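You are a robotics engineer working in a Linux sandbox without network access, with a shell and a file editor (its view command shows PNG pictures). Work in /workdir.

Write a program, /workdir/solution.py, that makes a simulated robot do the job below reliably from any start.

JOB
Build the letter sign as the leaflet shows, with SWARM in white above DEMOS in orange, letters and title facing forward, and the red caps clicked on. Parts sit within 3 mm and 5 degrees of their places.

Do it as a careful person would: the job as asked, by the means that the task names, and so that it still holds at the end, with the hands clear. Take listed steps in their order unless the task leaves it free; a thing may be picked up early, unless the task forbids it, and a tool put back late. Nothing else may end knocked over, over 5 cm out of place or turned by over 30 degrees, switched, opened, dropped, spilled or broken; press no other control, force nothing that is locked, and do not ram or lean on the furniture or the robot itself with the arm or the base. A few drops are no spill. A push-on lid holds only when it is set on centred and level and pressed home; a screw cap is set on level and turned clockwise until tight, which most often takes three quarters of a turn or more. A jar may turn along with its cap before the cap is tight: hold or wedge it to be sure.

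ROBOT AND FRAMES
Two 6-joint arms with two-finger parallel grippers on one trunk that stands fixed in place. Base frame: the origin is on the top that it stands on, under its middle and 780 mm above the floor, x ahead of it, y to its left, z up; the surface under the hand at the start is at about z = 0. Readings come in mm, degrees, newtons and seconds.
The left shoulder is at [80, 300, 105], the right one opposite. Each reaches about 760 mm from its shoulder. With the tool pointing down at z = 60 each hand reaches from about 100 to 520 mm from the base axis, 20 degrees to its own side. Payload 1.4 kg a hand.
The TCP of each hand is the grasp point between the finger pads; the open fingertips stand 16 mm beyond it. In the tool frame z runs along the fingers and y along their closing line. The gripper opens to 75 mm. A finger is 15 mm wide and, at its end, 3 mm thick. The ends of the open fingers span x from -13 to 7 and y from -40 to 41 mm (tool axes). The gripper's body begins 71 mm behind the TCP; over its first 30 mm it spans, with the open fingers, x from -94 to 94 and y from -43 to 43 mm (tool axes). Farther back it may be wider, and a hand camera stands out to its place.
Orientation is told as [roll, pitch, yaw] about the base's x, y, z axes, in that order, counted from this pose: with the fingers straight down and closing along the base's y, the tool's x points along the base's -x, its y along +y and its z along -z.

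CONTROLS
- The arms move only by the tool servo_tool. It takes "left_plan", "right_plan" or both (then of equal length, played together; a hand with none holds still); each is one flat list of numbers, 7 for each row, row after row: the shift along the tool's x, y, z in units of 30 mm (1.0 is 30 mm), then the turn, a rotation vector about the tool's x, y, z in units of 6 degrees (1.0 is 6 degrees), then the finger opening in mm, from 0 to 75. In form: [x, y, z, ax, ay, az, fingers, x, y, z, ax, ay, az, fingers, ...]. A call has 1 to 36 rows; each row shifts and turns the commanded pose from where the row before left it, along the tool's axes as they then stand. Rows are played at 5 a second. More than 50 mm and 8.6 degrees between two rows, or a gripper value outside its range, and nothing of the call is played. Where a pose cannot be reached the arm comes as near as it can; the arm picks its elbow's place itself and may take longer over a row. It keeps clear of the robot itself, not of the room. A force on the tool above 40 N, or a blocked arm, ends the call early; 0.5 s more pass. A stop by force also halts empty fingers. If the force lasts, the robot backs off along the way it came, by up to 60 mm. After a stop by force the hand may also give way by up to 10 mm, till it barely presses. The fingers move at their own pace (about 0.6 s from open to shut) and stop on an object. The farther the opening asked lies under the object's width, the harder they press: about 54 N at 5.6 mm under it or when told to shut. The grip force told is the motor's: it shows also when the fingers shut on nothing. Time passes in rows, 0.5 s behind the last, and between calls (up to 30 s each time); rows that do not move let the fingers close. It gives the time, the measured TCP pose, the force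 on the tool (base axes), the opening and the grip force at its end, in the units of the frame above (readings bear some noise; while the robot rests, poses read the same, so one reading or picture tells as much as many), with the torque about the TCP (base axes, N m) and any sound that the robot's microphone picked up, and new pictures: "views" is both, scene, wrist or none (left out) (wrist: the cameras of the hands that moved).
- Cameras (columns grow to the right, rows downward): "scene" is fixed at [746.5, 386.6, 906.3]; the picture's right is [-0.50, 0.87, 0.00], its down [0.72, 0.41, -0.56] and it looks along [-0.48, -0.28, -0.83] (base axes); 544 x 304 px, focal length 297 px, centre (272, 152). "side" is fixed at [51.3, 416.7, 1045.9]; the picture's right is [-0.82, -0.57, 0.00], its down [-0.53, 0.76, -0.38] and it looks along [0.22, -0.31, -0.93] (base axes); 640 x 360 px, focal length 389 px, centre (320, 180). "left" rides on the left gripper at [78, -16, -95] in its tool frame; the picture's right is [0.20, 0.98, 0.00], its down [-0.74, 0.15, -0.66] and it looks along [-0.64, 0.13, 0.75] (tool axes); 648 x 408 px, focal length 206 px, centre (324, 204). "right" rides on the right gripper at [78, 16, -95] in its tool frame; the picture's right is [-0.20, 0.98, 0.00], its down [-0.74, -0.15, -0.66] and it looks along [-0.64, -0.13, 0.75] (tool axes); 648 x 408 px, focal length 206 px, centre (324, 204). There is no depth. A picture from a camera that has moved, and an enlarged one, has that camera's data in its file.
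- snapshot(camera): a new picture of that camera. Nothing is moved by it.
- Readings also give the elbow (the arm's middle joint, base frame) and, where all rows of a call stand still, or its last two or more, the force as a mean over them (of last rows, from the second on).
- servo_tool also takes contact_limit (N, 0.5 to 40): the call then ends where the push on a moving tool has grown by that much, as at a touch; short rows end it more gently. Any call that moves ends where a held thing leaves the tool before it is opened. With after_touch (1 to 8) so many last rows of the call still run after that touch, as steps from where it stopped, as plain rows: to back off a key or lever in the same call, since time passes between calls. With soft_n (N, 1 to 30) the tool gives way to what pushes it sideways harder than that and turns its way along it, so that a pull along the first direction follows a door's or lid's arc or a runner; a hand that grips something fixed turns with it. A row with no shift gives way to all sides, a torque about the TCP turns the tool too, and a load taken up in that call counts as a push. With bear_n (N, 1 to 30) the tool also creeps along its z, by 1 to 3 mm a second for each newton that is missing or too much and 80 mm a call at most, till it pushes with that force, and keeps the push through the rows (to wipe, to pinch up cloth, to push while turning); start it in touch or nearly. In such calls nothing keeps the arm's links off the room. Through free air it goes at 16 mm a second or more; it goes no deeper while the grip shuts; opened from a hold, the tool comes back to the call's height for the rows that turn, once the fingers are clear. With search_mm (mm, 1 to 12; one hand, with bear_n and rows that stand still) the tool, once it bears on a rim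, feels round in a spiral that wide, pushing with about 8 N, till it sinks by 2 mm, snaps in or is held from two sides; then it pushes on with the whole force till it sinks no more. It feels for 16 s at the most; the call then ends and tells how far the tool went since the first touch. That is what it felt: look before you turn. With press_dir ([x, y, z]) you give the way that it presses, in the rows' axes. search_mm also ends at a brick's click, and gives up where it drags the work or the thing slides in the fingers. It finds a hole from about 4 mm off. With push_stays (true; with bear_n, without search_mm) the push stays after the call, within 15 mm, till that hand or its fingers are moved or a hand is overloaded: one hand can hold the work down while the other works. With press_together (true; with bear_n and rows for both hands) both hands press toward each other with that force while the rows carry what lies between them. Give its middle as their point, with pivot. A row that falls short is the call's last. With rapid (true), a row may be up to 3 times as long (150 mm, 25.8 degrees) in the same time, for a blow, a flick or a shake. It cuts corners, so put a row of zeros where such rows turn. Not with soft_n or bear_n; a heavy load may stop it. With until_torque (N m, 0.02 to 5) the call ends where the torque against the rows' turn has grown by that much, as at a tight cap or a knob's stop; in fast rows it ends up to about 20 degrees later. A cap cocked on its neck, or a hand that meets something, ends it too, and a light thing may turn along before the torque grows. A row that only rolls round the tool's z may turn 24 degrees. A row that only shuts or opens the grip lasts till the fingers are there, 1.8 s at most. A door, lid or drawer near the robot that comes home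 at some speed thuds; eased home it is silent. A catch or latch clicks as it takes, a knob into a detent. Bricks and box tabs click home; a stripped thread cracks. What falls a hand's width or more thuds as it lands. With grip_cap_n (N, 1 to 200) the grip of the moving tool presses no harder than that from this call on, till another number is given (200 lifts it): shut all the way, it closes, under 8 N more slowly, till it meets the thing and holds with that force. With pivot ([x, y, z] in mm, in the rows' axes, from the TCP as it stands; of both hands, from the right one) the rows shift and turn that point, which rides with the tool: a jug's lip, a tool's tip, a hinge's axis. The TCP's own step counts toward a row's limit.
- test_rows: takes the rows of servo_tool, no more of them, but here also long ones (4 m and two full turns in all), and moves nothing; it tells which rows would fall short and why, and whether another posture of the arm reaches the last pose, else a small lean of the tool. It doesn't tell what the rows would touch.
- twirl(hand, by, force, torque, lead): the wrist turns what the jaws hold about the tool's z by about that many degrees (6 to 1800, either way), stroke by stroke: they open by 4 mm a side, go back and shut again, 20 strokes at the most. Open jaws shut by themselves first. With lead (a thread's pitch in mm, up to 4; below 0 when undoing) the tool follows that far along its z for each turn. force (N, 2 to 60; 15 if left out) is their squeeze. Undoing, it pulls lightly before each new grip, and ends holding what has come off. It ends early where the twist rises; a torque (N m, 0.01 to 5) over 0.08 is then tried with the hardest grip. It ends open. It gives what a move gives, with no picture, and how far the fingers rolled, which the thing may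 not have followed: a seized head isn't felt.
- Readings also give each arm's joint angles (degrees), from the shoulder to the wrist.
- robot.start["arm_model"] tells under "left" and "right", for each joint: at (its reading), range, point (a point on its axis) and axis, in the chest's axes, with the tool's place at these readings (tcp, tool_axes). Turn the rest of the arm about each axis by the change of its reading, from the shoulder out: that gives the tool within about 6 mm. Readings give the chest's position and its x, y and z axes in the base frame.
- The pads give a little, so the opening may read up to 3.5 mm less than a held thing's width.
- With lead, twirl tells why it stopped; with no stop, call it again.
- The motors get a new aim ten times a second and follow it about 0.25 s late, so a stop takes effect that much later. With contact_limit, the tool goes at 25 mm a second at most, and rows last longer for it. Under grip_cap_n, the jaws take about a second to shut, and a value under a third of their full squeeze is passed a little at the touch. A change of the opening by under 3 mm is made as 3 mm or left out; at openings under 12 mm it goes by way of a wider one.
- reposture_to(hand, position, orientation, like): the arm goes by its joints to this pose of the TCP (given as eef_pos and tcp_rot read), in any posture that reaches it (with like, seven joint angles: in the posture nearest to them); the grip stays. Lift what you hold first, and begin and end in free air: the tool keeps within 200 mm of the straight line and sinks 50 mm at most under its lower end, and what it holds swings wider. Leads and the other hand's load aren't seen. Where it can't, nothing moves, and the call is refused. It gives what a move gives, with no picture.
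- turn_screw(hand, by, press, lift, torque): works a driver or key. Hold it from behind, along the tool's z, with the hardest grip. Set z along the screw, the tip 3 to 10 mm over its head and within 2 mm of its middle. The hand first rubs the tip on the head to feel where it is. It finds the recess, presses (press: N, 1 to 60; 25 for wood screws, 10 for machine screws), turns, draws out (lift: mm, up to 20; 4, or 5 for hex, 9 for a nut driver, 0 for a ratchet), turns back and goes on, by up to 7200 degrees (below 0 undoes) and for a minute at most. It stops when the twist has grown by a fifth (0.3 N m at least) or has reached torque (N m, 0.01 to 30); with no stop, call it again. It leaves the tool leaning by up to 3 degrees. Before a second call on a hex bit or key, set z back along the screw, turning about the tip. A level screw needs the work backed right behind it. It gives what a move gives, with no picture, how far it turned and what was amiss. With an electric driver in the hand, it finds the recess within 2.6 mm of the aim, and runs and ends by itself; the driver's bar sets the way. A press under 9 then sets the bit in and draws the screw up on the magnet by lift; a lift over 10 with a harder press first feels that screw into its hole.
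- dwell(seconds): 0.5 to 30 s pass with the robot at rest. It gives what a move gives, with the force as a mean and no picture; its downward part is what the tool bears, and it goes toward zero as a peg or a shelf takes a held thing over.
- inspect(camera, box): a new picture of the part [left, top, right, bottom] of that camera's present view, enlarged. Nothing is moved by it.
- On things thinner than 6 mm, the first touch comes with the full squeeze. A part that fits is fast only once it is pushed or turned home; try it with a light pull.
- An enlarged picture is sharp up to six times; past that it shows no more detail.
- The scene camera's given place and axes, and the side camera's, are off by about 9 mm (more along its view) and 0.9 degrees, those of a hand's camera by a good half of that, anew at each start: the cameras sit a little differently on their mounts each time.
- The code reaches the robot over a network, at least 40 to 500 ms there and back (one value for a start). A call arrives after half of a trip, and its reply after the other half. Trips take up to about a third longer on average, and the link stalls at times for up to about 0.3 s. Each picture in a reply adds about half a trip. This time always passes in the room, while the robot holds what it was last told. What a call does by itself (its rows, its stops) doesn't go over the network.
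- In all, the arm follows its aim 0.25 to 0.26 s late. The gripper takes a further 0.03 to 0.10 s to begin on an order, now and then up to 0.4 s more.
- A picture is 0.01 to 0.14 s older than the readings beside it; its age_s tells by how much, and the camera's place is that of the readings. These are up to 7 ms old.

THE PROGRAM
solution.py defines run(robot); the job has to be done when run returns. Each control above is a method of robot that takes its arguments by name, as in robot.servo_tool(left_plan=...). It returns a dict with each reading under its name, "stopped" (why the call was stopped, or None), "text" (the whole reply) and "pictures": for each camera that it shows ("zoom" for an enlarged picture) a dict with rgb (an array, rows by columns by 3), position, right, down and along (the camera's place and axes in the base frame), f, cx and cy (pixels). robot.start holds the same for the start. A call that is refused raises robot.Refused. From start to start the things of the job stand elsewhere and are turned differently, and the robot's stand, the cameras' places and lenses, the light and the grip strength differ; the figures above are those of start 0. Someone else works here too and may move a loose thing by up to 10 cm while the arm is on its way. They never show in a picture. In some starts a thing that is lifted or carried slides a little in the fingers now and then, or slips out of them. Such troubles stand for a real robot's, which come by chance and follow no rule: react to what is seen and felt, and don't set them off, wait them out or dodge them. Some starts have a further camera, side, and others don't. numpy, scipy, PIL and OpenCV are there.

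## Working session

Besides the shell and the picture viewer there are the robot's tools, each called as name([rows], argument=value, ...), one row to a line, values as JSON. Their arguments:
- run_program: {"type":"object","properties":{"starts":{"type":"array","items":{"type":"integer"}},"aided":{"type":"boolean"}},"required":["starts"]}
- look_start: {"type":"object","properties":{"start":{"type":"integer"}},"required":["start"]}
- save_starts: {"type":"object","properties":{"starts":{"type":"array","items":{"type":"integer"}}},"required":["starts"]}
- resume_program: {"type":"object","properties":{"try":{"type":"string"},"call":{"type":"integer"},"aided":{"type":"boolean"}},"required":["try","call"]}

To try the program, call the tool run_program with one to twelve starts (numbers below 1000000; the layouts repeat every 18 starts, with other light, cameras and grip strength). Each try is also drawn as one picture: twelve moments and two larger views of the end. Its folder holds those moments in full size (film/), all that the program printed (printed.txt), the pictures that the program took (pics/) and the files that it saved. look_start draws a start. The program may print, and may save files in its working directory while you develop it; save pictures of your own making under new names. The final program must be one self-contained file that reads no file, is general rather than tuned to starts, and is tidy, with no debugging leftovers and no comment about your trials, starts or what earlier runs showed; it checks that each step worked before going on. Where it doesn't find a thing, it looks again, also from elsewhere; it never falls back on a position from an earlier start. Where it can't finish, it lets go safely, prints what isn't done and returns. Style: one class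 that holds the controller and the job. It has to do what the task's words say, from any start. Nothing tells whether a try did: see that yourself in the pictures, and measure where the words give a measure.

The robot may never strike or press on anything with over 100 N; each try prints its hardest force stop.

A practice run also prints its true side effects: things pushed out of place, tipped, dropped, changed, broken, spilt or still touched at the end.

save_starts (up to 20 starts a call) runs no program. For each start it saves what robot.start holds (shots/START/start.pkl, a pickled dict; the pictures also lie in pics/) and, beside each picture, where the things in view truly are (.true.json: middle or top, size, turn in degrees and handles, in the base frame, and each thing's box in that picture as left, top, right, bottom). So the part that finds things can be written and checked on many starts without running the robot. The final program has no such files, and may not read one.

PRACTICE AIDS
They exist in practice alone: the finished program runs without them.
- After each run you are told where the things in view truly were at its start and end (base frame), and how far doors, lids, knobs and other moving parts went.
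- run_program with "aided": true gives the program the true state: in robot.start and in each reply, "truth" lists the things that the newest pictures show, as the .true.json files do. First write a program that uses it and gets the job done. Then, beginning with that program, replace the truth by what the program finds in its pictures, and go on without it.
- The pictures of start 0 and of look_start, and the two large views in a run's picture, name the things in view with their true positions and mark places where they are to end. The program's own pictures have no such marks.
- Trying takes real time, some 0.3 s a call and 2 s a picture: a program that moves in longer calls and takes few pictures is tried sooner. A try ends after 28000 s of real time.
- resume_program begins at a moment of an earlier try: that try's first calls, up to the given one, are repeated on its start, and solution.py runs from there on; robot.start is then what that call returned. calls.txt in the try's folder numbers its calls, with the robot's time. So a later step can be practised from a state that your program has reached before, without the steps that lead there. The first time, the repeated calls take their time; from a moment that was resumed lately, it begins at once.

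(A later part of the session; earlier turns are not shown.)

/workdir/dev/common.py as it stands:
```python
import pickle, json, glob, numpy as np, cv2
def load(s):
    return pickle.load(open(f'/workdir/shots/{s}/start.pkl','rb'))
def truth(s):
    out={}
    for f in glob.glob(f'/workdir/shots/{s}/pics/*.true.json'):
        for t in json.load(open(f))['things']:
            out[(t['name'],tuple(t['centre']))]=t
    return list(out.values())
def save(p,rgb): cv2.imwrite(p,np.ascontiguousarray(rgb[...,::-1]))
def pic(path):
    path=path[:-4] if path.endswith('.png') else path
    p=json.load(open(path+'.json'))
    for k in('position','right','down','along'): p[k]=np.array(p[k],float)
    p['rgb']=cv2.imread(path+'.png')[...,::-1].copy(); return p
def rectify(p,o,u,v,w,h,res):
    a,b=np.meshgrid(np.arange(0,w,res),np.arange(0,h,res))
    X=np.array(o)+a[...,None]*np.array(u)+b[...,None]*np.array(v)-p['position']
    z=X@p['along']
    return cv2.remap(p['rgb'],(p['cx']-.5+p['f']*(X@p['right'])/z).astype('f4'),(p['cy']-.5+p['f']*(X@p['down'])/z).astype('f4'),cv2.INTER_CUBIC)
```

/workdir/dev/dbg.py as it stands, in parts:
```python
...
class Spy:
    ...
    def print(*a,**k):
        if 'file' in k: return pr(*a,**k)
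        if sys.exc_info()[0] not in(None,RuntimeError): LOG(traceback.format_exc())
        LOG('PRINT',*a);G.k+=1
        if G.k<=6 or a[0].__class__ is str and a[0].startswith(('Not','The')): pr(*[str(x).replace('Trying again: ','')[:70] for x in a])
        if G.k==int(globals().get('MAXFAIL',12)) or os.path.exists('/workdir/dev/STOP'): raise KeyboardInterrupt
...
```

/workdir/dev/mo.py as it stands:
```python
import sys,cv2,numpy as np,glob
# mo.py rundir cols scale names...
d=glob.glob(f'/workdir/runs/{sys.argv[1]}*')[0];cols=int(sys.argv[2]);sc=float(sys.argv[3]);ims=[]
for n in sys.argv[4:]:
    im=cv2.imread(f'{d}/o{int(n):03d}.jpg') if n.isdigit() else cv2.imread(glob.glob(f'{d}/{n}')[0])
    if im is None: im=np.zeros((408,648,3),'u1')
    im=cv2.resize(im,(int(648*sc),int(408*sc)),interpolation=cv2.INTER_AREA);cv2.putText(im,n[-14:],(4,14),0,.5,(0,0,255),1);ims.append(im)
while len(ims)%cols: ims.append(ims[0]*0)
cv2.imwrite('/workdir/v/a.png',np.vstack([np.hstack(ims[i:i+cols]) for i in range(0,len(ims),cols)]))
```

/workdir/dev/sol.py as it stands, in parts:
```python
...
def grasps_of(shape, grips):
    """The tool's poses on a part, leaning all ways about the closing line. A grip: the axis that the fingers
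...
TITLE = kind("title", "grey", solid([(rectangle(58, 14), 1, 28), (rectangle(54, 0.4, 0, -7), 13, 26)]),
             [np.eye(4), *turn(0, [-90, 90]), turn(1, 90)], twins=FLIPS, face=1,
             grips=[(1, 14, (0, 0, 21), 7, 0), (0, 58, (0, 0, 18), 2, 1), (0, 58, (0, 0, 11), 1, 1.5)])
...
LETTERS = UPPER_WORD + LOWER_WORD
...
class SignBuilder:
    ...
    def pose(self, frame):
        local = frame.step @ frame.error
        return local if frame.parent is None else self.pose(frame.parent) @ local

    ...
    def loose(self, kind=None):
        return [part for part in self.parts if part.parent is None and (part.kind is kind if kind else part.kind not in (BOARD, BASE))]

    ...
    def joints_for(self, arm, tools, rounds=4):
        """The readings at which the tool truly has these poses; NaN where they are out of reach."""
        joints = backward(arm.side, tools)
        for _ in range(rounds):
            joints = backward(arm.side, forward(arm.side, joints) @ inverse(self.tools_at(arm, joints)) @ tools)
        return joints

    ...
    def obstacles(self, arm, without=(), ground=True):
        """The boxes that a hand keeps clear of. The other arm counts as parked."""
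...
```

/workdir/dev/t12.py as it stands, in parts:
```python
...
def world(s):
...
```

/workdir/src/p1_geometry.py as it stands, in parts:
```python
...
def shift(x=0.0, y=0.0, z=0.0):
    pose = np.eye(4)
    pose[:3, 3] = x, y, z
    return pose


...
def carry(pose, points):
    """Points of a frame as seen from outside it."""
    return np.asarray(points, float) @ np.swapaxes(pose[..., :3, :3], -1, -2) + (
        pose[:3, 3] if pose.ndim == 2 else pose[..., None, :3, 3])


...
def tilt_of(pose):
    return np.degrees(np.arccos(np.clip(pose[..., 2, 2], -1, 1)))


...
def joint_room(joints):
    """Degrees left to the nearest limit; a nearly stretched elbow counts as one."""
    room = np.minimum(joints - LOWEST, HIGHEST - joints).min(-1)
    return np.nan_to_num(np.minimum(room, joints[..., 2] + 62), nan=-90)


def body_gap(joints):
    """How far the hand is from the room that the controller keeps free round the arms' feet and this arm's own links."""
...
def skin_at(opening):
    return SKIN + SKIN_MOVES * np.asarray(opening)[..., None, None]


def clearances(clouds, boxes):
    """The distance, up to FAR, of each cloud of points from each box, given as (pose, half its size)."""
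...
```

```bash
cd /workdir; sed -n '227,240p' runs/024_start29/log.txt | cut -c1-200; cat src/p2*.py | sed -n '1,219p'; cd dev; python3 mo.py 024_start29 3 0.6 184 185 187 199 200 202
```

```text
[361 596s] GRASP title title@[ 145 -255    7] yaw92 tilt90 right cost 34.6 w58.0 lean 36 at [ -0. -12.   2.]
[362 606s]  travel right [ 10  15  37 -16   5  -9] [ 176 -254   41] err [ 0.   0.1 -0.3 -0.2 -0.1 -0.1]
[363 606s]  see#198 f206 title 0.49 d [ 0.2 -0.6  1.2  0.2 -0.3 -0.1] tool [-0.8  0.   0.1  0.1 -0.1  0. ] board56 base65 wS56
[364 606s]  see#199 f462 title 0.61 d [-0.1 -0.1 -0.  -0.4  0.1  0.1] tool [-0.1  0.1  0.  -0.   0.1 -0. ] board91
[364 606s]  miss 3.26
[365 608s]  glide [-6.  -0.1 -2.8] err [0.1 0.  0.7] [ 0.1  0.1 -0.1] q [ 0.1  0.  -0.2  0.2 -0.   0. ] F [1.1, -0.1, -0.7] lead [-0.3  0.6  0.8]
[366 608s]  see#200 f457 title 0.55 d [-0.6 -0.  -0.4  0.3  0.1 -0. ] tool [ 0.2  0.4  0.1 -0.  -0.1 -0. ] board89
[366 608s]  miss 0.93
[367 610s]  glide [-13.1  -1.  -19.3] err [1.6 0.1 5.8] [ 0.1  0.1 -0. ] q [-0.  -0.6 -0.9  1.6 -0.1  0. ] F [3.8, -0.6, 4.9] lead [-0.3  0.6  0.8]
[368 611s]  glide [-1.6 -0.1 -5.8] err [0.9 0.1 5.8] [0.1 0.2 0. ] q [-0.  -0.6 -0.8  1.6 -0.   0. ] F [2.6, 0.0, 5.0] lead [-0.3  0.6  0.8]
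[369 612s]  glide [-0.9 -0.1 -5.8] err [ 0.5 -0.1  5.7] [ 0.1  0.3 -0. ] q [-0.  -0.5 -0.7  1.6 -0.   0. ] F [4.1, 0.8, 4.6] lead [-0.3  0.6  0.8]
[369 612s] PRINT Trying again: the fingers met something beside the title
[370 613s]  glide [11.9  0.4 16.1] err [ 1.1  0.1 -1.1] [-0.2 -0.3 -0.1] q [-0.1  0.1 -0.1 -0.3  0.1  0.2] F [-0.2, 0.2, -0.8] lead [-0.4  0.6  1. ]
[371 615s]  travel right [ 13  11  19 -13  21 -12] [ 248 -182   94] err [ 0.5  0.  -0.2  0.1 -0.  -0.4]

# ---------------------------------------------------------------- the parts

GRAIN = 0.4
SKIM = cv2.getStructuringElement(cv2.MORPH_ELLIPSE, (5, 5))
CHANCE = np.random.default_rng(0)
ON_EDGE = turn(0, 90)[:3, :3]


def rectangle(width, depth, x=0.0, y=0.0):
    return np.array([[-width, -depth], [width, -depth], [width, depth], [-width, depth]]) / 2 + [x, y]


def circle(diameter, x=0.0, y=0.0):
    angle = np.arange(24) * np.pi / 12
    return np.c_[np.cos(angle), np.sin(angle)] * diameter / 2 + [x, y]


def mirrored(half):
    return half + [(-x, y) for x, y in half[::-1] if x]


def prism_edges(outline, low, high, outward):
    """Points on a prism's edges: place, direction, and the normals of the two faces that meet there."""
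    sides = np.c_[np.roll(outline, -1, 0) - outline, np.zeros(len(outline))]
    along, up = unit(sides), np.array([0, 0, 1.0])
    normals = np.cross(along, up) * outward * np.sign(np.cross(np.c_[outline, sides[:, 2]], sides)[:, 2].sum())
    rims, corners = [], []
    for i, corner in enumerate(outline):
        length = np.linalg.norm(sides[i])
        count = max(1, round(length / (2 + length / 60)))
        for part, level in itertools.product((np.arange(count) + 0.5) / count, (low, high)):
            rims.append([np.r_[corner, level] + part * sides[i], along[i], normals[i], up])
        count = max(1, round((high - low) / 2))
        for part in (np.arange(count) + 0.5) / count:
            corners.append([np.r_[corner, low + part * (high - low)], up, normals[i], normals[i - 1]])
    return np.array(rims), np.array(corners)


def solid(filled, cut=(), axes=np.eye(3)):
    """A shape from prisms (outline, low, high) along the last of the axes: its edges and its bulk."""
    prisms = [(np.array(outline, float), low, high, i < len(filled))
              for i, (outline, low, high) in enumerate([*filled, *cut])]
    ends = np.vstack([np.c_[outline, np.full(len(outline), level)] for outline, *levels, _ in prisms for level in levels])
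    box = np.array([ends.min(0), ends.max(0)])
    size = np.ceil((box[1] - box[0] + 4) / GRAIN).astype(int)[1::-1]
    floor, roof = np.full(size, 1e3, "f4"), np.full(size, -1e3, "f4")
    for outline, low, high, fills in prisms:
        corners = np.round(((outline - box[0, :2] + 2) / GRAIN - 0.5) * 16).astype("i4")
        area = cv2.fillPoly(np.zeros(size, "u1"), [corners], 1, shift=4) > 0
        if fills:
            floor[area], roof[area] = np.minimum(floor[area], low), np.maximum(roof[area], high)
        else:
            from_above, from_below = area & (high >= roof), area & (low <= floor)
            roof[from_above], floor[from_below] = low, high
    shape = Record(axes=axes, box=box, floor=cv2.dilate(floor, SKIM) + 0.3, roof=cv2.erode(roof, SKIM) - 0.3)
    rims, corners = map(np.concatenate, zip(*[prism_edges(*prism[:3], 1 if prism[3] else -1) for prism in prisms]))
    (above, above_out), (below, below_out) = [
        [inside(shape, rims[:, 0] + [0, 0, up] + out * rims[:, 2]) for out in (-1.2, 1.2)] for up in (1, -1)]
    roofed, floored = above & above_out, below & below_out
    rims[roofed | (above & ~below), 3] *= -1
    edges = np.concatenate([rims, corners])
    keep = ~inside(shape, edges[:, 0]) & ~np.r_[roofed & floored, np.zeros(len(corners), bool)]
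    shape.hollow = np.r_[roofed | floored, np.zeros(len(corners), bool)][keep]
    shape.points, shape.tangents, *shape.normals = np.swapaxes(edges[keep] @ axes.T, 0, 1)
    shape.round = (shape.normals[0] * shape.normals[1]).sum(1) > 0.85
    bulk = lattice(*[np.linspace(low + 2, high - 2, round((high - low) / 5) + 1) for low, high in box.T])
    deep = np.all([inside(shape, bulk + off) for off in lattice([-1, 1], [-1, 1], [0])], 0)
    shape.core = CHANCE.permutation(bulk[deep]) @ axes.T
    shape.middle = axes @ box.mean(0)
    shape.size = abs(axes @ (box[1] - box[0]))
    shape.radius = np.linalg.norm(shape.size) / 2
    spans = [np.array([[*outline.min(0), low], [*outline.max(0), high]]) for outline, low, high, fills in prisms if fills]
    shape.boxes = [(shift(*axes @ span.mean(0)), abs(axes @ (span[1] - span[0])) / 2) for span in spans]
    shape.corners = shape.middle + lattice(*[[-0.5, 0.5]] * 3) * shape.size
    shape.outlooks = np.full((9 ** 3, 40), -1)
    return shape


def inside(shape, points):
    """Whether points, told along the prisms' axes, lie in the shape's bulk."""
    cell = ((points[..., :2] - shape.box[0, :2] + 2) / GRAIN).astype(int)
    at = cell[..., 1].clip(0, shape.floor.shape[0] - 1), cell[..., 0].clip(0, shape.floor.shape[1] - 1)
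    return (points[..., 2] > shape.floor[at]) & (points[..., 2] < shape.roof[at])


def hides(shape, points, eye):
    """Whether the shape stands between the eye and each point (both in the shape's frame)."""
    points = points @ shape.axes
    rays = eye @ shape.axes - points + 1e-9
    walls = (shape.box[:, None] - points) / rays
    enter, leave = walls.min(0).max(1).clip(0), walls.max(0).min(1).clip(None, 1)
    hidden = leave > enter
    if not hidden.any():
        return hidden
    steps = enter[hidden, None] + (leave - enter)[hidden, None] * np.linspace(0.08, 1, 20) ** 1.6
    hidden[hidden] = inside(shape, points[hidden, None] + steps[..., None] * rays[hidden, None]).any(1)
    return hidden


def edges_toward(shape, eye):
    """The numbers of the edge points that show from a place in the shape's frame."""
    rays = unit(eye - shape.points)
    first, second = ((rays * normals).sum(1) for normals in shape.normals)
    lit = np.where(shape.hollow, np.minimum(first, second), np.maximum(first, second)) > 0.03
    chosen = np.flatnonzero(np.where(shape.round, first * second < 0, lit))
    return chosen[~hides(shape, shape.points[chosen], eye)]


GLYPHS = {
    "S": [[(-17.4, 24.3), (-6.1, 25.1), (-4.9, 21.9), (-1.3, 20.5), (4.2, 20.9), (6, 24), (3.6, 26.9), (-8, 30.7),
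           (-13.3, 33.6), (-16.3, 40.1), (-15.1, 45.7), (-9.8, 50.6), (-0.6, 52.2), (9, 50.9), (14.6, 46.3),
           (16.4, 40.6), (5.7, 39.9), (4.6, 42.8), (1.1, 44.3), (-4, 43.9), (-5.6, 41.6), (-4.1, 39.2), (8.3, 35),
           (15.4, 30), (17.6, 23.4), (15.6, 17.7), (9.2, 13.1), (0, 11.8), (-8.6, 12.8), (-15, 17.3)]],
    "W": [mirrored([(0, 36), (5.4, 12), (16.5, 12), (24.9, 52), (14.1, 52), (10.5, 30), (5.3, 52)])],
    "A": [mirrored([(6.7, 19), (9.1, 12), (20.9, 12), (6.7, 51.8)]), mirrored([(4.3, 28), (0, 42)])],
    "R": [[(-18.6, 52), (2, 52), (7.9, 51.6), (13, 49.2), (16.1, 45.1), (16.8, 40.3), (15.6, 36), (12.3, 32.2),
           (8.4, 30.5), (18.7, 12), (5, 12), (-4.1, 28.4), (-6.7, 28.4), (-6.7, 12), (-18.6, 12)],
          [(-6.7, 44.4), (0.6, 44.4), (3.5, 43.4), (5, 40.6), (4, 37.4), (0.6, 35.7), (-6.7, 35.7)]],
    "M": [mirrored([(0, 29.4), (5.3, 51.9), (20.7, 51.9), (20.7, 12), (10.7, 12), (10.7, 40.2), (4.2, 12)])],
    "D": [[(-18, 52), (-0.6, 52), (4.4, 51.5), (9.9, 49.4), (14.4, 45.3), (17.4, 39.3), (18.2, 32), (17.4, 24.8),
           (14.5, 19), (9.8, 14.9), (4.6, 12.6), (-1, 12), (-18, 12)],
          [(-6.3, 43.3), (-2.1, 43.3), (1.6, 42.3), (4.6, 39.2), (6.2, 32.2), (4.8, 25.6), (1.8, 22), (-2.1, 20.9),
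           (-6.3, 20.9)]],
    "E": [[(-16.4, 52), (15.7, 52), (15.7, 43.7), (-4.7, 43.7), (-4.7, 36.7), (13.7, 36.7), (13.7, 28.3),
           (-4.7, 28.3), (-4.7, 20.9), (16.4, 20.9), (16.4, 12), (-16.4, 12)]],
    "O": [mirrored([(0, 52.3), (6.8, 51.7), (12.2, 49.5), (16.6, 45.4), (19.4, 39.2), (20.1, 32.3), (19.4, 25.4),
                    (16.7, 19.2), (12.4, 15.1), (7, 12.6), (0, 11.9)]),
          mirrored([(0, 43.5), (3.6, 42.4), (6.8, 39), (8.2, 32.4), (6.9, 25.8), (3.8, 22), (0, 20.9)])],
}
PITCH, PIN_X = 58.0, 161.0
UPRIGHT = np.eye(4)[None]
HALF_TURNS = turn(2, [0, 180])
FLIPS = np.array([np.eye(4), turn(2, 180), turn(0, 180), turn(1, 180)])
FINGER_GAP, RELEASE_GAP = 5, 3


def grasps_of(shape, grips):
    """The tool's poses on a part, leaning all ways about the closing line. A grip: the axis that the fingers
    close along, the width there, the middle of the place to hold, how far the tips reach past it, its cost."""
    poses, facts = [], []
    for (axis, width, middle, reach, cost), flip in itertools.product(grips, (0, 180)):
        leans = turn(1, np.arange(-180, 180, 6)) @ shift(z=reach - FINGER[0, 0])
        poses += list(shift(*middle) @ turn(2, flip + 90 * (1 - axis)) @ DOWN @ leans)
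        facts += [(width, cost)] * len(leans)
    poses, (widths, costs) = np.reshape(poses, (-1, 4, 4)), np.reshape(facts, (-1, 2)).T
    free = clearances(carry(poses, skin_at(widths + 2 * FINGER_GAP)), shape.boxes).min(1) > 3 if grips else []
    return Record(poses=poses[free], widths=widths[free], costs=costs[free])


def kind(name, colour, shape, rests=UPRIGHT, alike=UPRIGHT, twins=UPRIGHT, grips=(), face=2, weight=0.1):
    """A kind of part. rests: how it can lie, the common ways first; alike: turns that leave it the same;
    twins: moves about its middle that leave it much alike; face: the axis along which one tells them apart."""
    settled = [np.eye(4)]
    for rest in rests[1:]:
        x, y, _ = carry(rest, shape.middle)
        settled.append(shift(-x, -y, -carry(rest, shape.points)[:, 2].min()) @ rest)
    return Record(name=name, colour=colour, shape=shape, rests=settled, alike=alike, face=face, weight=weight,
                  twins=shift(*shape.middle) @ twins @ shift(*-shape.middle), grasps=grasps_of(shape, grips))


def letter(glyph, colour):
    outer, *holes = GLYPHS[glyph]
    shape = solid([(rectangle(50, 10.5, 0, 6.75), -12, 12), (outer, -10.9, 10.9)],
                  [(hole, -12, 12) for hole in holes], ON_EDGE)
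    return kind(f"{colour} {glyph}", colour, shape, [np.eye(4), *turn(0, [-88.6, 88.6]), *turn(1, [98, -98])],
                HALF_TURNS if glyph in "AMOW" else UPRIGHT, FLIPS, face=1, weight=0.25,
                grips=[(1, 21.8, (0, 0, 42), 14, 0), (1, 21.8, (0, 0, 42), 8, 0.3), (1, 21.8, (0, 0, 46), 8, 0.7),
                       (0, 50, (0, 0, 8), 0.5, 1.8)])


BOARD = kind("board", "wood", solid([(rectangle(808, 277), 0, BOARD_TOP)]), alike=HALF_TURNS)
BASE = kind("base", "grey", solid(
    [(rectangle(360, 125), 0.5, 16)] + [(circle(8, x, -18), 16, 43) for x in (-PIN_X, PIN_X)],
    [(rectangle(25.2, 25.2, x, 38), 6, 16) for x in (-PIN_X, PIN_X)] + [(rectangle(59.2, 15.2, 0, -50.2), 6, 16)]),
    twins=HALF_TURNS)
RAIL = kind("rail", "blue", solid(
    [(rectangle(350, 38), 0.55, 15.75)],
    [(rectangle(51.2, 25.2, i * PITCH), 8, 16) for i in range(-2, 3)] + [(circle(9.2, x), 0, 16) for x in (-PIN_X, PIN_X)]),
    alike=HALF_TURNS, twins=np.array([shift(i * PITCH) for i in (0, -1, 1)]), weight=1.2,
    grips=[(1, 38, (x, 0, 10), 5.5, abs(x) / 25) for x in (0, -20, 20, -45, 45)] + [(1, 38, (0, 0, 10), 3, 0.5)])
TITLE = kind("title", "grey", solid([(rectangle(58, 14), 1, 28), (rectangle(54, 0.4, 0, -7), 13, 26)]),
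             [np.eye(4), *turn(0, [-90, 90]), turn(1, 90)], twins=FLIPS, face=1,
             grips=[(1, 14, (0, 0, 21), 7, 0), (0, 58, (0, 0, 18), 2, 1), (0, 58, (0, 0, 11), 1, 1.5)])
RISER = kind("riser", "grey", solid([(rectangle(24, 24), 1.5, 70), (circle(8), 70, 97)]),
             turn(0, [0, 90]), turn(2, np.arange(0, 360, 90)), weight=0.4, grips=[(0, 24, (0, 0, 53), 5, 0)])
CAP = kind("cap", "red", solid([(circle(18), 0, 18.7)], [(circle(8.5), 0, 13)]),
           turn(0, [0, 90, 180]), turn(2, np.arange(0, 360, 15)), turn(0, [0, 180, 90, -90]),
           grips=[(0, 18, (0, 0, 10), 4.5, 0), (0, 18, (0, 0, 10), 2.5, 0.5)])
TITLE_PRINT = lattice([0.0], np.arange(17, 23), np.arange(-24, 25))[:, [2, 0, 1]].reshape(6, -1, 3) - [0, 7, 0]
UPPER_WORD = [letter(glyph, "white") for glyph in "SWARM"]
LOWER_WORD = [letter(glyph, "orange") for glyph in "DEMOS"]
LETTERS = UPPER_WORD + LOWER_WORD
KIT = [BASE, TITLE, RISER, RISER, RAIL, RAIL, *[CAP] * 4, *LETTERS]


def sign_seats():
    """The places of the parts in the leaflet's order, each on the part of another seat. depth: how far the part
    goes in; releases: (height, forward tilt, cost) at which it may be let go where the hand lacks room."""
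    seats = []

    def add(name, kind, on, place, depth, releases=(), pins=()):
        seats.append(Record(name=name, kind=kind, on=on, pose=shift(*place), depth=depth,
                            releases=[(0, 0, 0), *releases], pins=pins, part=None))
        return seats[-1]

    ends = (("left", -PIN_X), ("right", PIN_X))
    base = add("base", BASE, None, (0, 0, 0), 0)
    add("title", TITLE, base, (0, -50.2, 6), 10)
    risers = [add(f"{end} riser", RISER, base, (x, 38, 6), 10) for end, x in ends]
    upper = add("upper rail", RAIL, base, (0, 38, 76), 28, pins=risers)
    lower = add("lower rail", RAIL, base, (0, -18, 16), 28, [(17, 4, 1), (21, 5, 1.5)])
    for riser, (end, x) in zip(risers, ends):
        add(f"lower {end} cap", CAP, base, (x, -18, 32), 12)
        add(f"upper {end} cap", CAP, riser, (0, 0, 86), 12)
    for word, rail in ((UPPER_WORD, upper), (LOWER_WORD, lower)):
        for i, kind in enumerate(word):
            add(kind.name, kind, rail, ((i - 2) * PITCH, 0, 8), 8, [(2, 3, 0.7)])
    return seats[ WARN:0@0.009] global loadsave.cpp:275 findDecoder imread_('/workdir/runs/024_start29/o184.jpg'): can't open/read file: check file path/integrity
```

View /workdir/v/a.png

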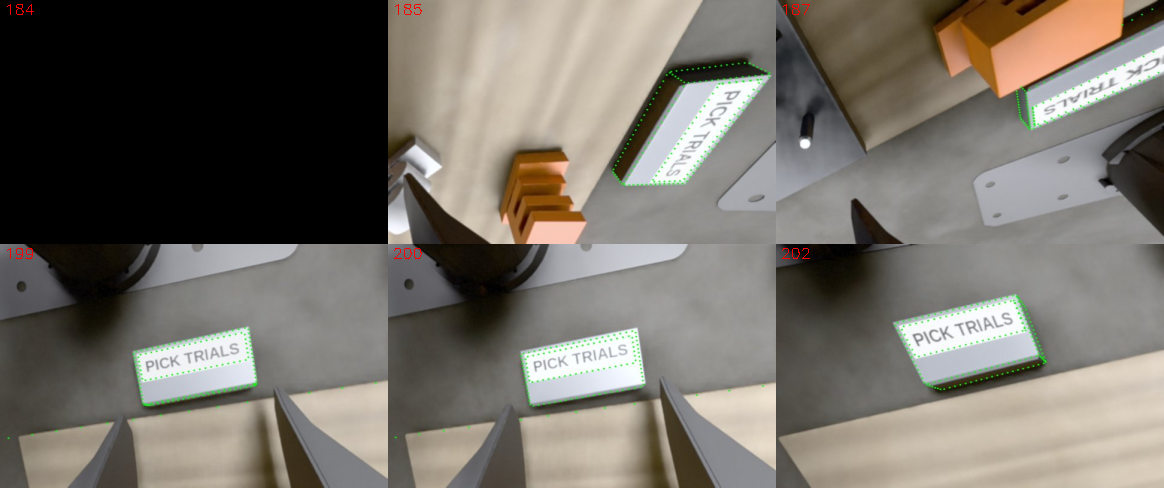

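```bash
cd /workdir/dev; cat > u9.py <<'E'
from t12 import *
np.set_printoptions(precision=1)
B=world(11);B.seat=B.seats[1];part=B.loose(TITLE)[0];P=B.pose(part);print(P)
arm=B.arms[1];B.busy=arm
B.ignored=[p for p in B.loose() if p.kind in LETTERS]
rows=[]
for z in (6,11,14,18,22):
  for reach in (2,1,0,-1.5,-3):
    g=grasps_of(TITLE.shape,[(0,58,(0,0,z),reach,0)]);tools=P@g.poses;lean=180-tilt_of(tools);k=lean<62;tools=tools[k];lean=lean[k]
    j=B.joints_for(arm,np.array([tools,shift(z=20)@tools,tools@shift(z=-30)]),1)
    jr=joint_room(j).min(0);bg=body_gap(j);c=clearances(carry(tools,skin_at(68)),B.obstacles(arm,[part])).min(1)
    for i in np.flatnonzero((jr>0)&(bg.min(0)>-4)&(c>-1)): print(z,reach,'lean',lean[i].round(),'room',jr[i].round(1),'gap',bg[:,i],'clear',c[i].round(1),j[0,i].round())
E
python3 u9.py; grep -n -A14 "GRASP title title" ../runs/022_start11/log.txt | cut -c1-190 | head -60
```

```text
[[   0.     0.     1.   128.5]
 [  -1.     0.     0.  -261.7]
 [   0.    -1.     0.     7. ]
 [   0.     0.     0.     1. ]]
6 -1.5 lean 36.0 room 13.3 gap [-3.6 -3.9  8.5] clear 2.2 [ 11.  14.  44. -22.   5. -10.]
6 -3 lean 36.0 room 12.9 gap [-2.9 -3.2  9.1] clear 3.4 [ 11.  14.  44. -22.   5.  -9.]
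11 2 lean 36.0 room 13.8 gap [-1.1 -1.8 10.6] clear -0.7 [ 10.  15.  44. -23.   5.  -9.]
11 1 lean 36.0 room 13.6 gap [-0.7 -1.4 11. ] clear 0.1 [ 10.  15.  44. -23.   5.  -9.]
11 0 lean 36.0 room 13.3 gap [-0.3 -0.9 11.4] clear 0.9 [ 10.  15.  44. -22.   5.  -9.]
11 -1.5 lean 36.0 room 13.0 gap [ 0.3 -0.3 11.9] clear 2.2 [ 10.  15.  43. -22.   5.  -9.]
11 -3 lean 36.0 room 12.6 gap [ 0.9  0.4 12.5] clear 3.4 [ 10.  14.  43. -22.   5.  -9.]
14 2 lean 36.0 room 13.6 gap [ 1.2  0.4 12.7] clear -0.7 [ 10.  15.  43. -23.   5.  -9.]
14 1 lean 36.0 room 13.4 gap [ 1.6  0.8 13. ] clear 0.1 [ 10.  15.  43. -22.   5.  -9.]
14 0 lean 36.0 room 13.1 gap [ 2.   1.2 13.4] clear 0.9 [ 10.  15.  43. -22.   5.  -9.]
14 -1.5 lean 36.0 room 12.8 gap [ 2.6  1.9 13.9] clear 2.2 [ 10.  15.  43. -22.   5.  -9.]
14 -3 lean 36.0 room 12.5 gap [ 3.2  2.5 14.5] clear 3.4 [ 10.  15.  42. -21.   5.  -9.]
18 2 lean 30.0 room 15.6 gap [-3.4 -2.9  8.3] clear 2.0 [ 11.   9.  45. -25.   5. -10.]
18 2 lean 36.0 room 13.3 gap [ 4.3  3.3 15.4] clear -0.7 [ 10.  16.  42. -22.   5.  -9.]
18 1 lean 30.0 room 15.4 gap [-3.  -2.4  8.7] clear 2.9 [ 11.   9.  45. -25.   5. -10.]
18 1 lean 36.0 room 13.1 gap [ 4.7  3.7 15.7] clear 0.1 [ 10.  16.  42. -22.   5.  -9.]
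18 0 lean 30.0 room 15.1 gap [-2.6 -2.   9.1] clear 3.8 [ 11.   9.  45. -24.   5. -10.]
18 0 lean 36.0 room 12.9 gap [ 5.1  4.1 16.1] clear 0.9 [ 10.  16.  42. -22.   5.  -9.]
18 -1.5 lean 30.0 room 14.8 gap [-2.  -1.4  9.7] clear 4.9 [ 11.   9.  45. -24.   5. -10.]
18 -1.5 lean 36.0 room 12.5 gap [ 5.6  4.7 16.6] clear 2.2 [ 10.  16.  42. -22.   5.  -9.]
18 -3 lean 30.0 room 14.4 gap [-1.4 -0.7 10.2] clear 6.0 [ 11.   9.  44. -24.   5. -10.]
18 -3 lean 36.0 room 12.2 gap [ 6.2  5.3 17.1] clear 3.4 [ 10.  16.  41. -21.   5.  -9.]
22 2 lean 30.0 room 15.4 gap [-0.2  0.1 11.1] clear 1.6 [ 11.  10.  44. -25.   5. -10.]
22 2 lean 36.0 room 13.1 gap [ 7.3  6.1 18. ] clear -0.7 [ 10.  17.  41. -22.   5.  -9.]
22 1 lean 30.0 room 15.2 gap [ 0.2  0.5 11.5] clear 2.4 [ 10.  10.  44. -24.   5. -10.]
22 1 lean 36.0 room 12.8 gap [ 7.7  6.5 18.4] clear 0.1 [ 10.  17.  41. -22.   5.  -9.]
22 0 lean 30.0 room 15.0 gap [ 0.6  0.9 11.9] clear 3.3 [ 10.  10.  44. -24.   5. -10.]
22 0 lean 36.0 room 12.6 gap [ 8.1  6.9 18.7] clear 0.9 [ 10.  17.  41. -22.   5.  -9.]
22 -1.5 lean 30.0 room 14.6 gap [ 1.1  1.5 12.4] clear 4.6 [ 10.  10.  44. -24.   5. -10.]
22 -1.5 lean 36.0 room 12.3 gap [ 8.6  7.5 19.2] clear 2.2 [ 10.  16.  41. -21.   5.  -9.]
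22 -3 lean 30.0 room 14.3 gap [ 1.7  2.2 13. ] clear 5.9 [ 10.  10.  43. -23.   5. -10.]
22 -3 lean 36.0 room 11.9 gap [ 9.2  8.1 19.7] clear 3.4 [ 10.  16.  40. -21.   5.  -9.]
124:[195 301s] GRASP title title@[ 141 -259    8] yaw91 tilt87 right cost 33.5 w58 lean 33 at [ -0. -12.  11.]
125-[196 311s]  travel right [ 11  10  40 -17   5 -11] [ 160 -258   44] err [ 0.1  0.1 -0.1  0.3 -0.2 -0.3]
126-[197 311s]  see#117 f206 title 0.52 d [ 0.2 -0.6  0.5  0.  -0.2 -0.1] tool [-0.4  0.1  0.5  0.2 -0.1 -0. ] board64 base70 wS60
127-[198 311s]  see#118 f481 title 0.58 d [-0.2  0.2  0.5 -0.   0.2  0.2] tool [ 0.2 -0.2 -0.1  0.   0.   0. ] board69
128-[198 311s]  miss 0.50
129-[199 314s]  glide [-15.7  -0.4 -23.8] err [0.  0.4 2.9] [0.2 0.5 0.2] q [ 0.1  0.1 -0.5  1.   0.  -0.2] F [3.6, -1.8, 5.0] lead [-0.3  0.8  1.2]
130-[200 315s]  glide [-0.  -0.4 -2.9] err [0.1 0.1 2.8] [ 0.1  0.5 -0.1] q [ 0.1  0.1 -0.5  1.   0.   0.1] F [1.9, 1.2, 1.2] lead [-0.3  0.8  0.8]
131-[201 316s]  glide [-0.1 -0.1 -2.8] err [-0.2  0.1  2.9] [0.  0.2 0.2] q [-0.  -0.3 -0.3  0.8  0.  -0.1] F [1.4, 1.0, 1.5] lead [-0.3  0.8  0.4]
132-[203 318s]  fingers 0 -> 57.1 51.2
133-[204 320s]  glide [ 0.  0. 28.] err [ 0.6  0.3 -0.6] [-0.1 -0.3 -0.1] q [ 0.  -0.1  0.1 -0.3  0.1  0. ] F [0.3, 0.7, -0.5] lead [-0.4  0.7  0.5]
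134-[204 320s] PLACE stage [ 215. -190.   19.] tilt 102 lean 18
135-[205 326s]  travel right [ 51   2  37 -25 -11  35] [ 214 -204   47] err [ 0.3  0.   0.1  0.   0.2 -0.3]
136-[206 326s]  see#119 f206 title -1.00 d [ 0. -0.  0.  0.  0.  0.] tool [-0.4 -0.2  0.2  0.1 -0.2 -0. ] rail73 rail69 board69 base27 oO46 wA68 wS58 riser66 riser73
137-[207 326s]  see#120 f420 title 0.58 d [ 0.1  2.8 -2.1  0.5 -0.1  0.2] tool [-0.   0.1  0.  -0.  -0.   0. ] rail91 base24 wA78 wS72
138-[208 328s]  glide [ 1.4 -3.8 -9.3] err [-0.5  0.6  0.2] [-0.   0.2  0.2] q [ 0.2  0.2 -0.2  0.2 -0.  -0.5] F [-0.9, 0.7, 0.3] lead [-0.1  0.6  0.5]
--
142:[213 333s] GRASP title title@[ 214 -206   13] yaw180 tilt90 right cost 15.0 w58 lean 42 at [ -0. -11.  28.]
143-[214 340s]  travel right [ -5 -22  54 -27  41  95] [ 215 -237   43] err [ 0.2  0.   0.3 -0.6 -0.1 -0.1]
144-[215 340s]  see#121 f206 title 0.28 d [-0.6 -0.4 -0.  -0.1  0.1 -0.2] tool [ 0.3  0.5  0.2  0.   0.1 -0.3] rail36 rail38 board79 base42 oD35 oS27 oM23 oO57 cap38 cap23 cap18 cap33 wW56 w
145-[216 340s]  see#122 f490 title 0.55 d [-0.9 -0.7 -0.4 -0.6  0.2 -0.1] tool [-0.   0.1  0.1  0.1  0.1 -0. ] rail54 rail46 board59 base55 oD43 oS37 oM40 cap10 cap55 cap41 cap43 wW66 wM45 w
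146-[216 340s]  miss 1.80
147-[217 342s]  glide [ 0.8  3.5 -1.7] err [-0.1  0.5 -1. ] [-0.5  0.2 -0.1] q [ 0.5  0.5 -0.1 -0.1 -0.2 -0.1] F [0.7, 0.2, -0.5] lead [-0.1  0.5  1.1]
148-[218 342s]  see#123 f475 title 0.56 d [-0.1 -0.2  0.3 -0.1  0.  -0.1] tool [-0.   0.2  0.1  0.1  0.1 -0.1] rail55 rail47 board66 base54 oD52 oS41 oM48 cap27 cap61 cap48 cap46 wW67 wM40 w
149-[218 342s]  miss 0.35
150-[219 344s]  glide [  0.3  14.7 -15.9] err [ 1.2 -0.1  0.4] [ 0.3  0.  -0.1] q [-0.  -0.1 -0.1 -0.2 -0.  -0.1] F [0.4, 0.2, 0.6] lead [-0.3  0.5  1.1]
151-[221 346s]  fingers 0 -> 57.1 51.1
152-[222 347s]  glide [ 0.  0. 16.] err [0.4 0.1 0.3] [ 0.3 -0.   0. ] q [-0.  -0.2  0.1 -0.2  0.  -0.2] F [0.7, 1.0, -1.0] lead [-0.3  0.5  1. ]
153-[222 347s] PLACE stage [ 275. -325.    7.] tilt 12 lean 36
154-[223 351s]  REJOIN [ 18.6  32.2   5.7 -21.  -54.3  13.9]
155-[224 351s] Traceback (most recent call last):
156-  File "solution.py", line 1944, in attempt
```

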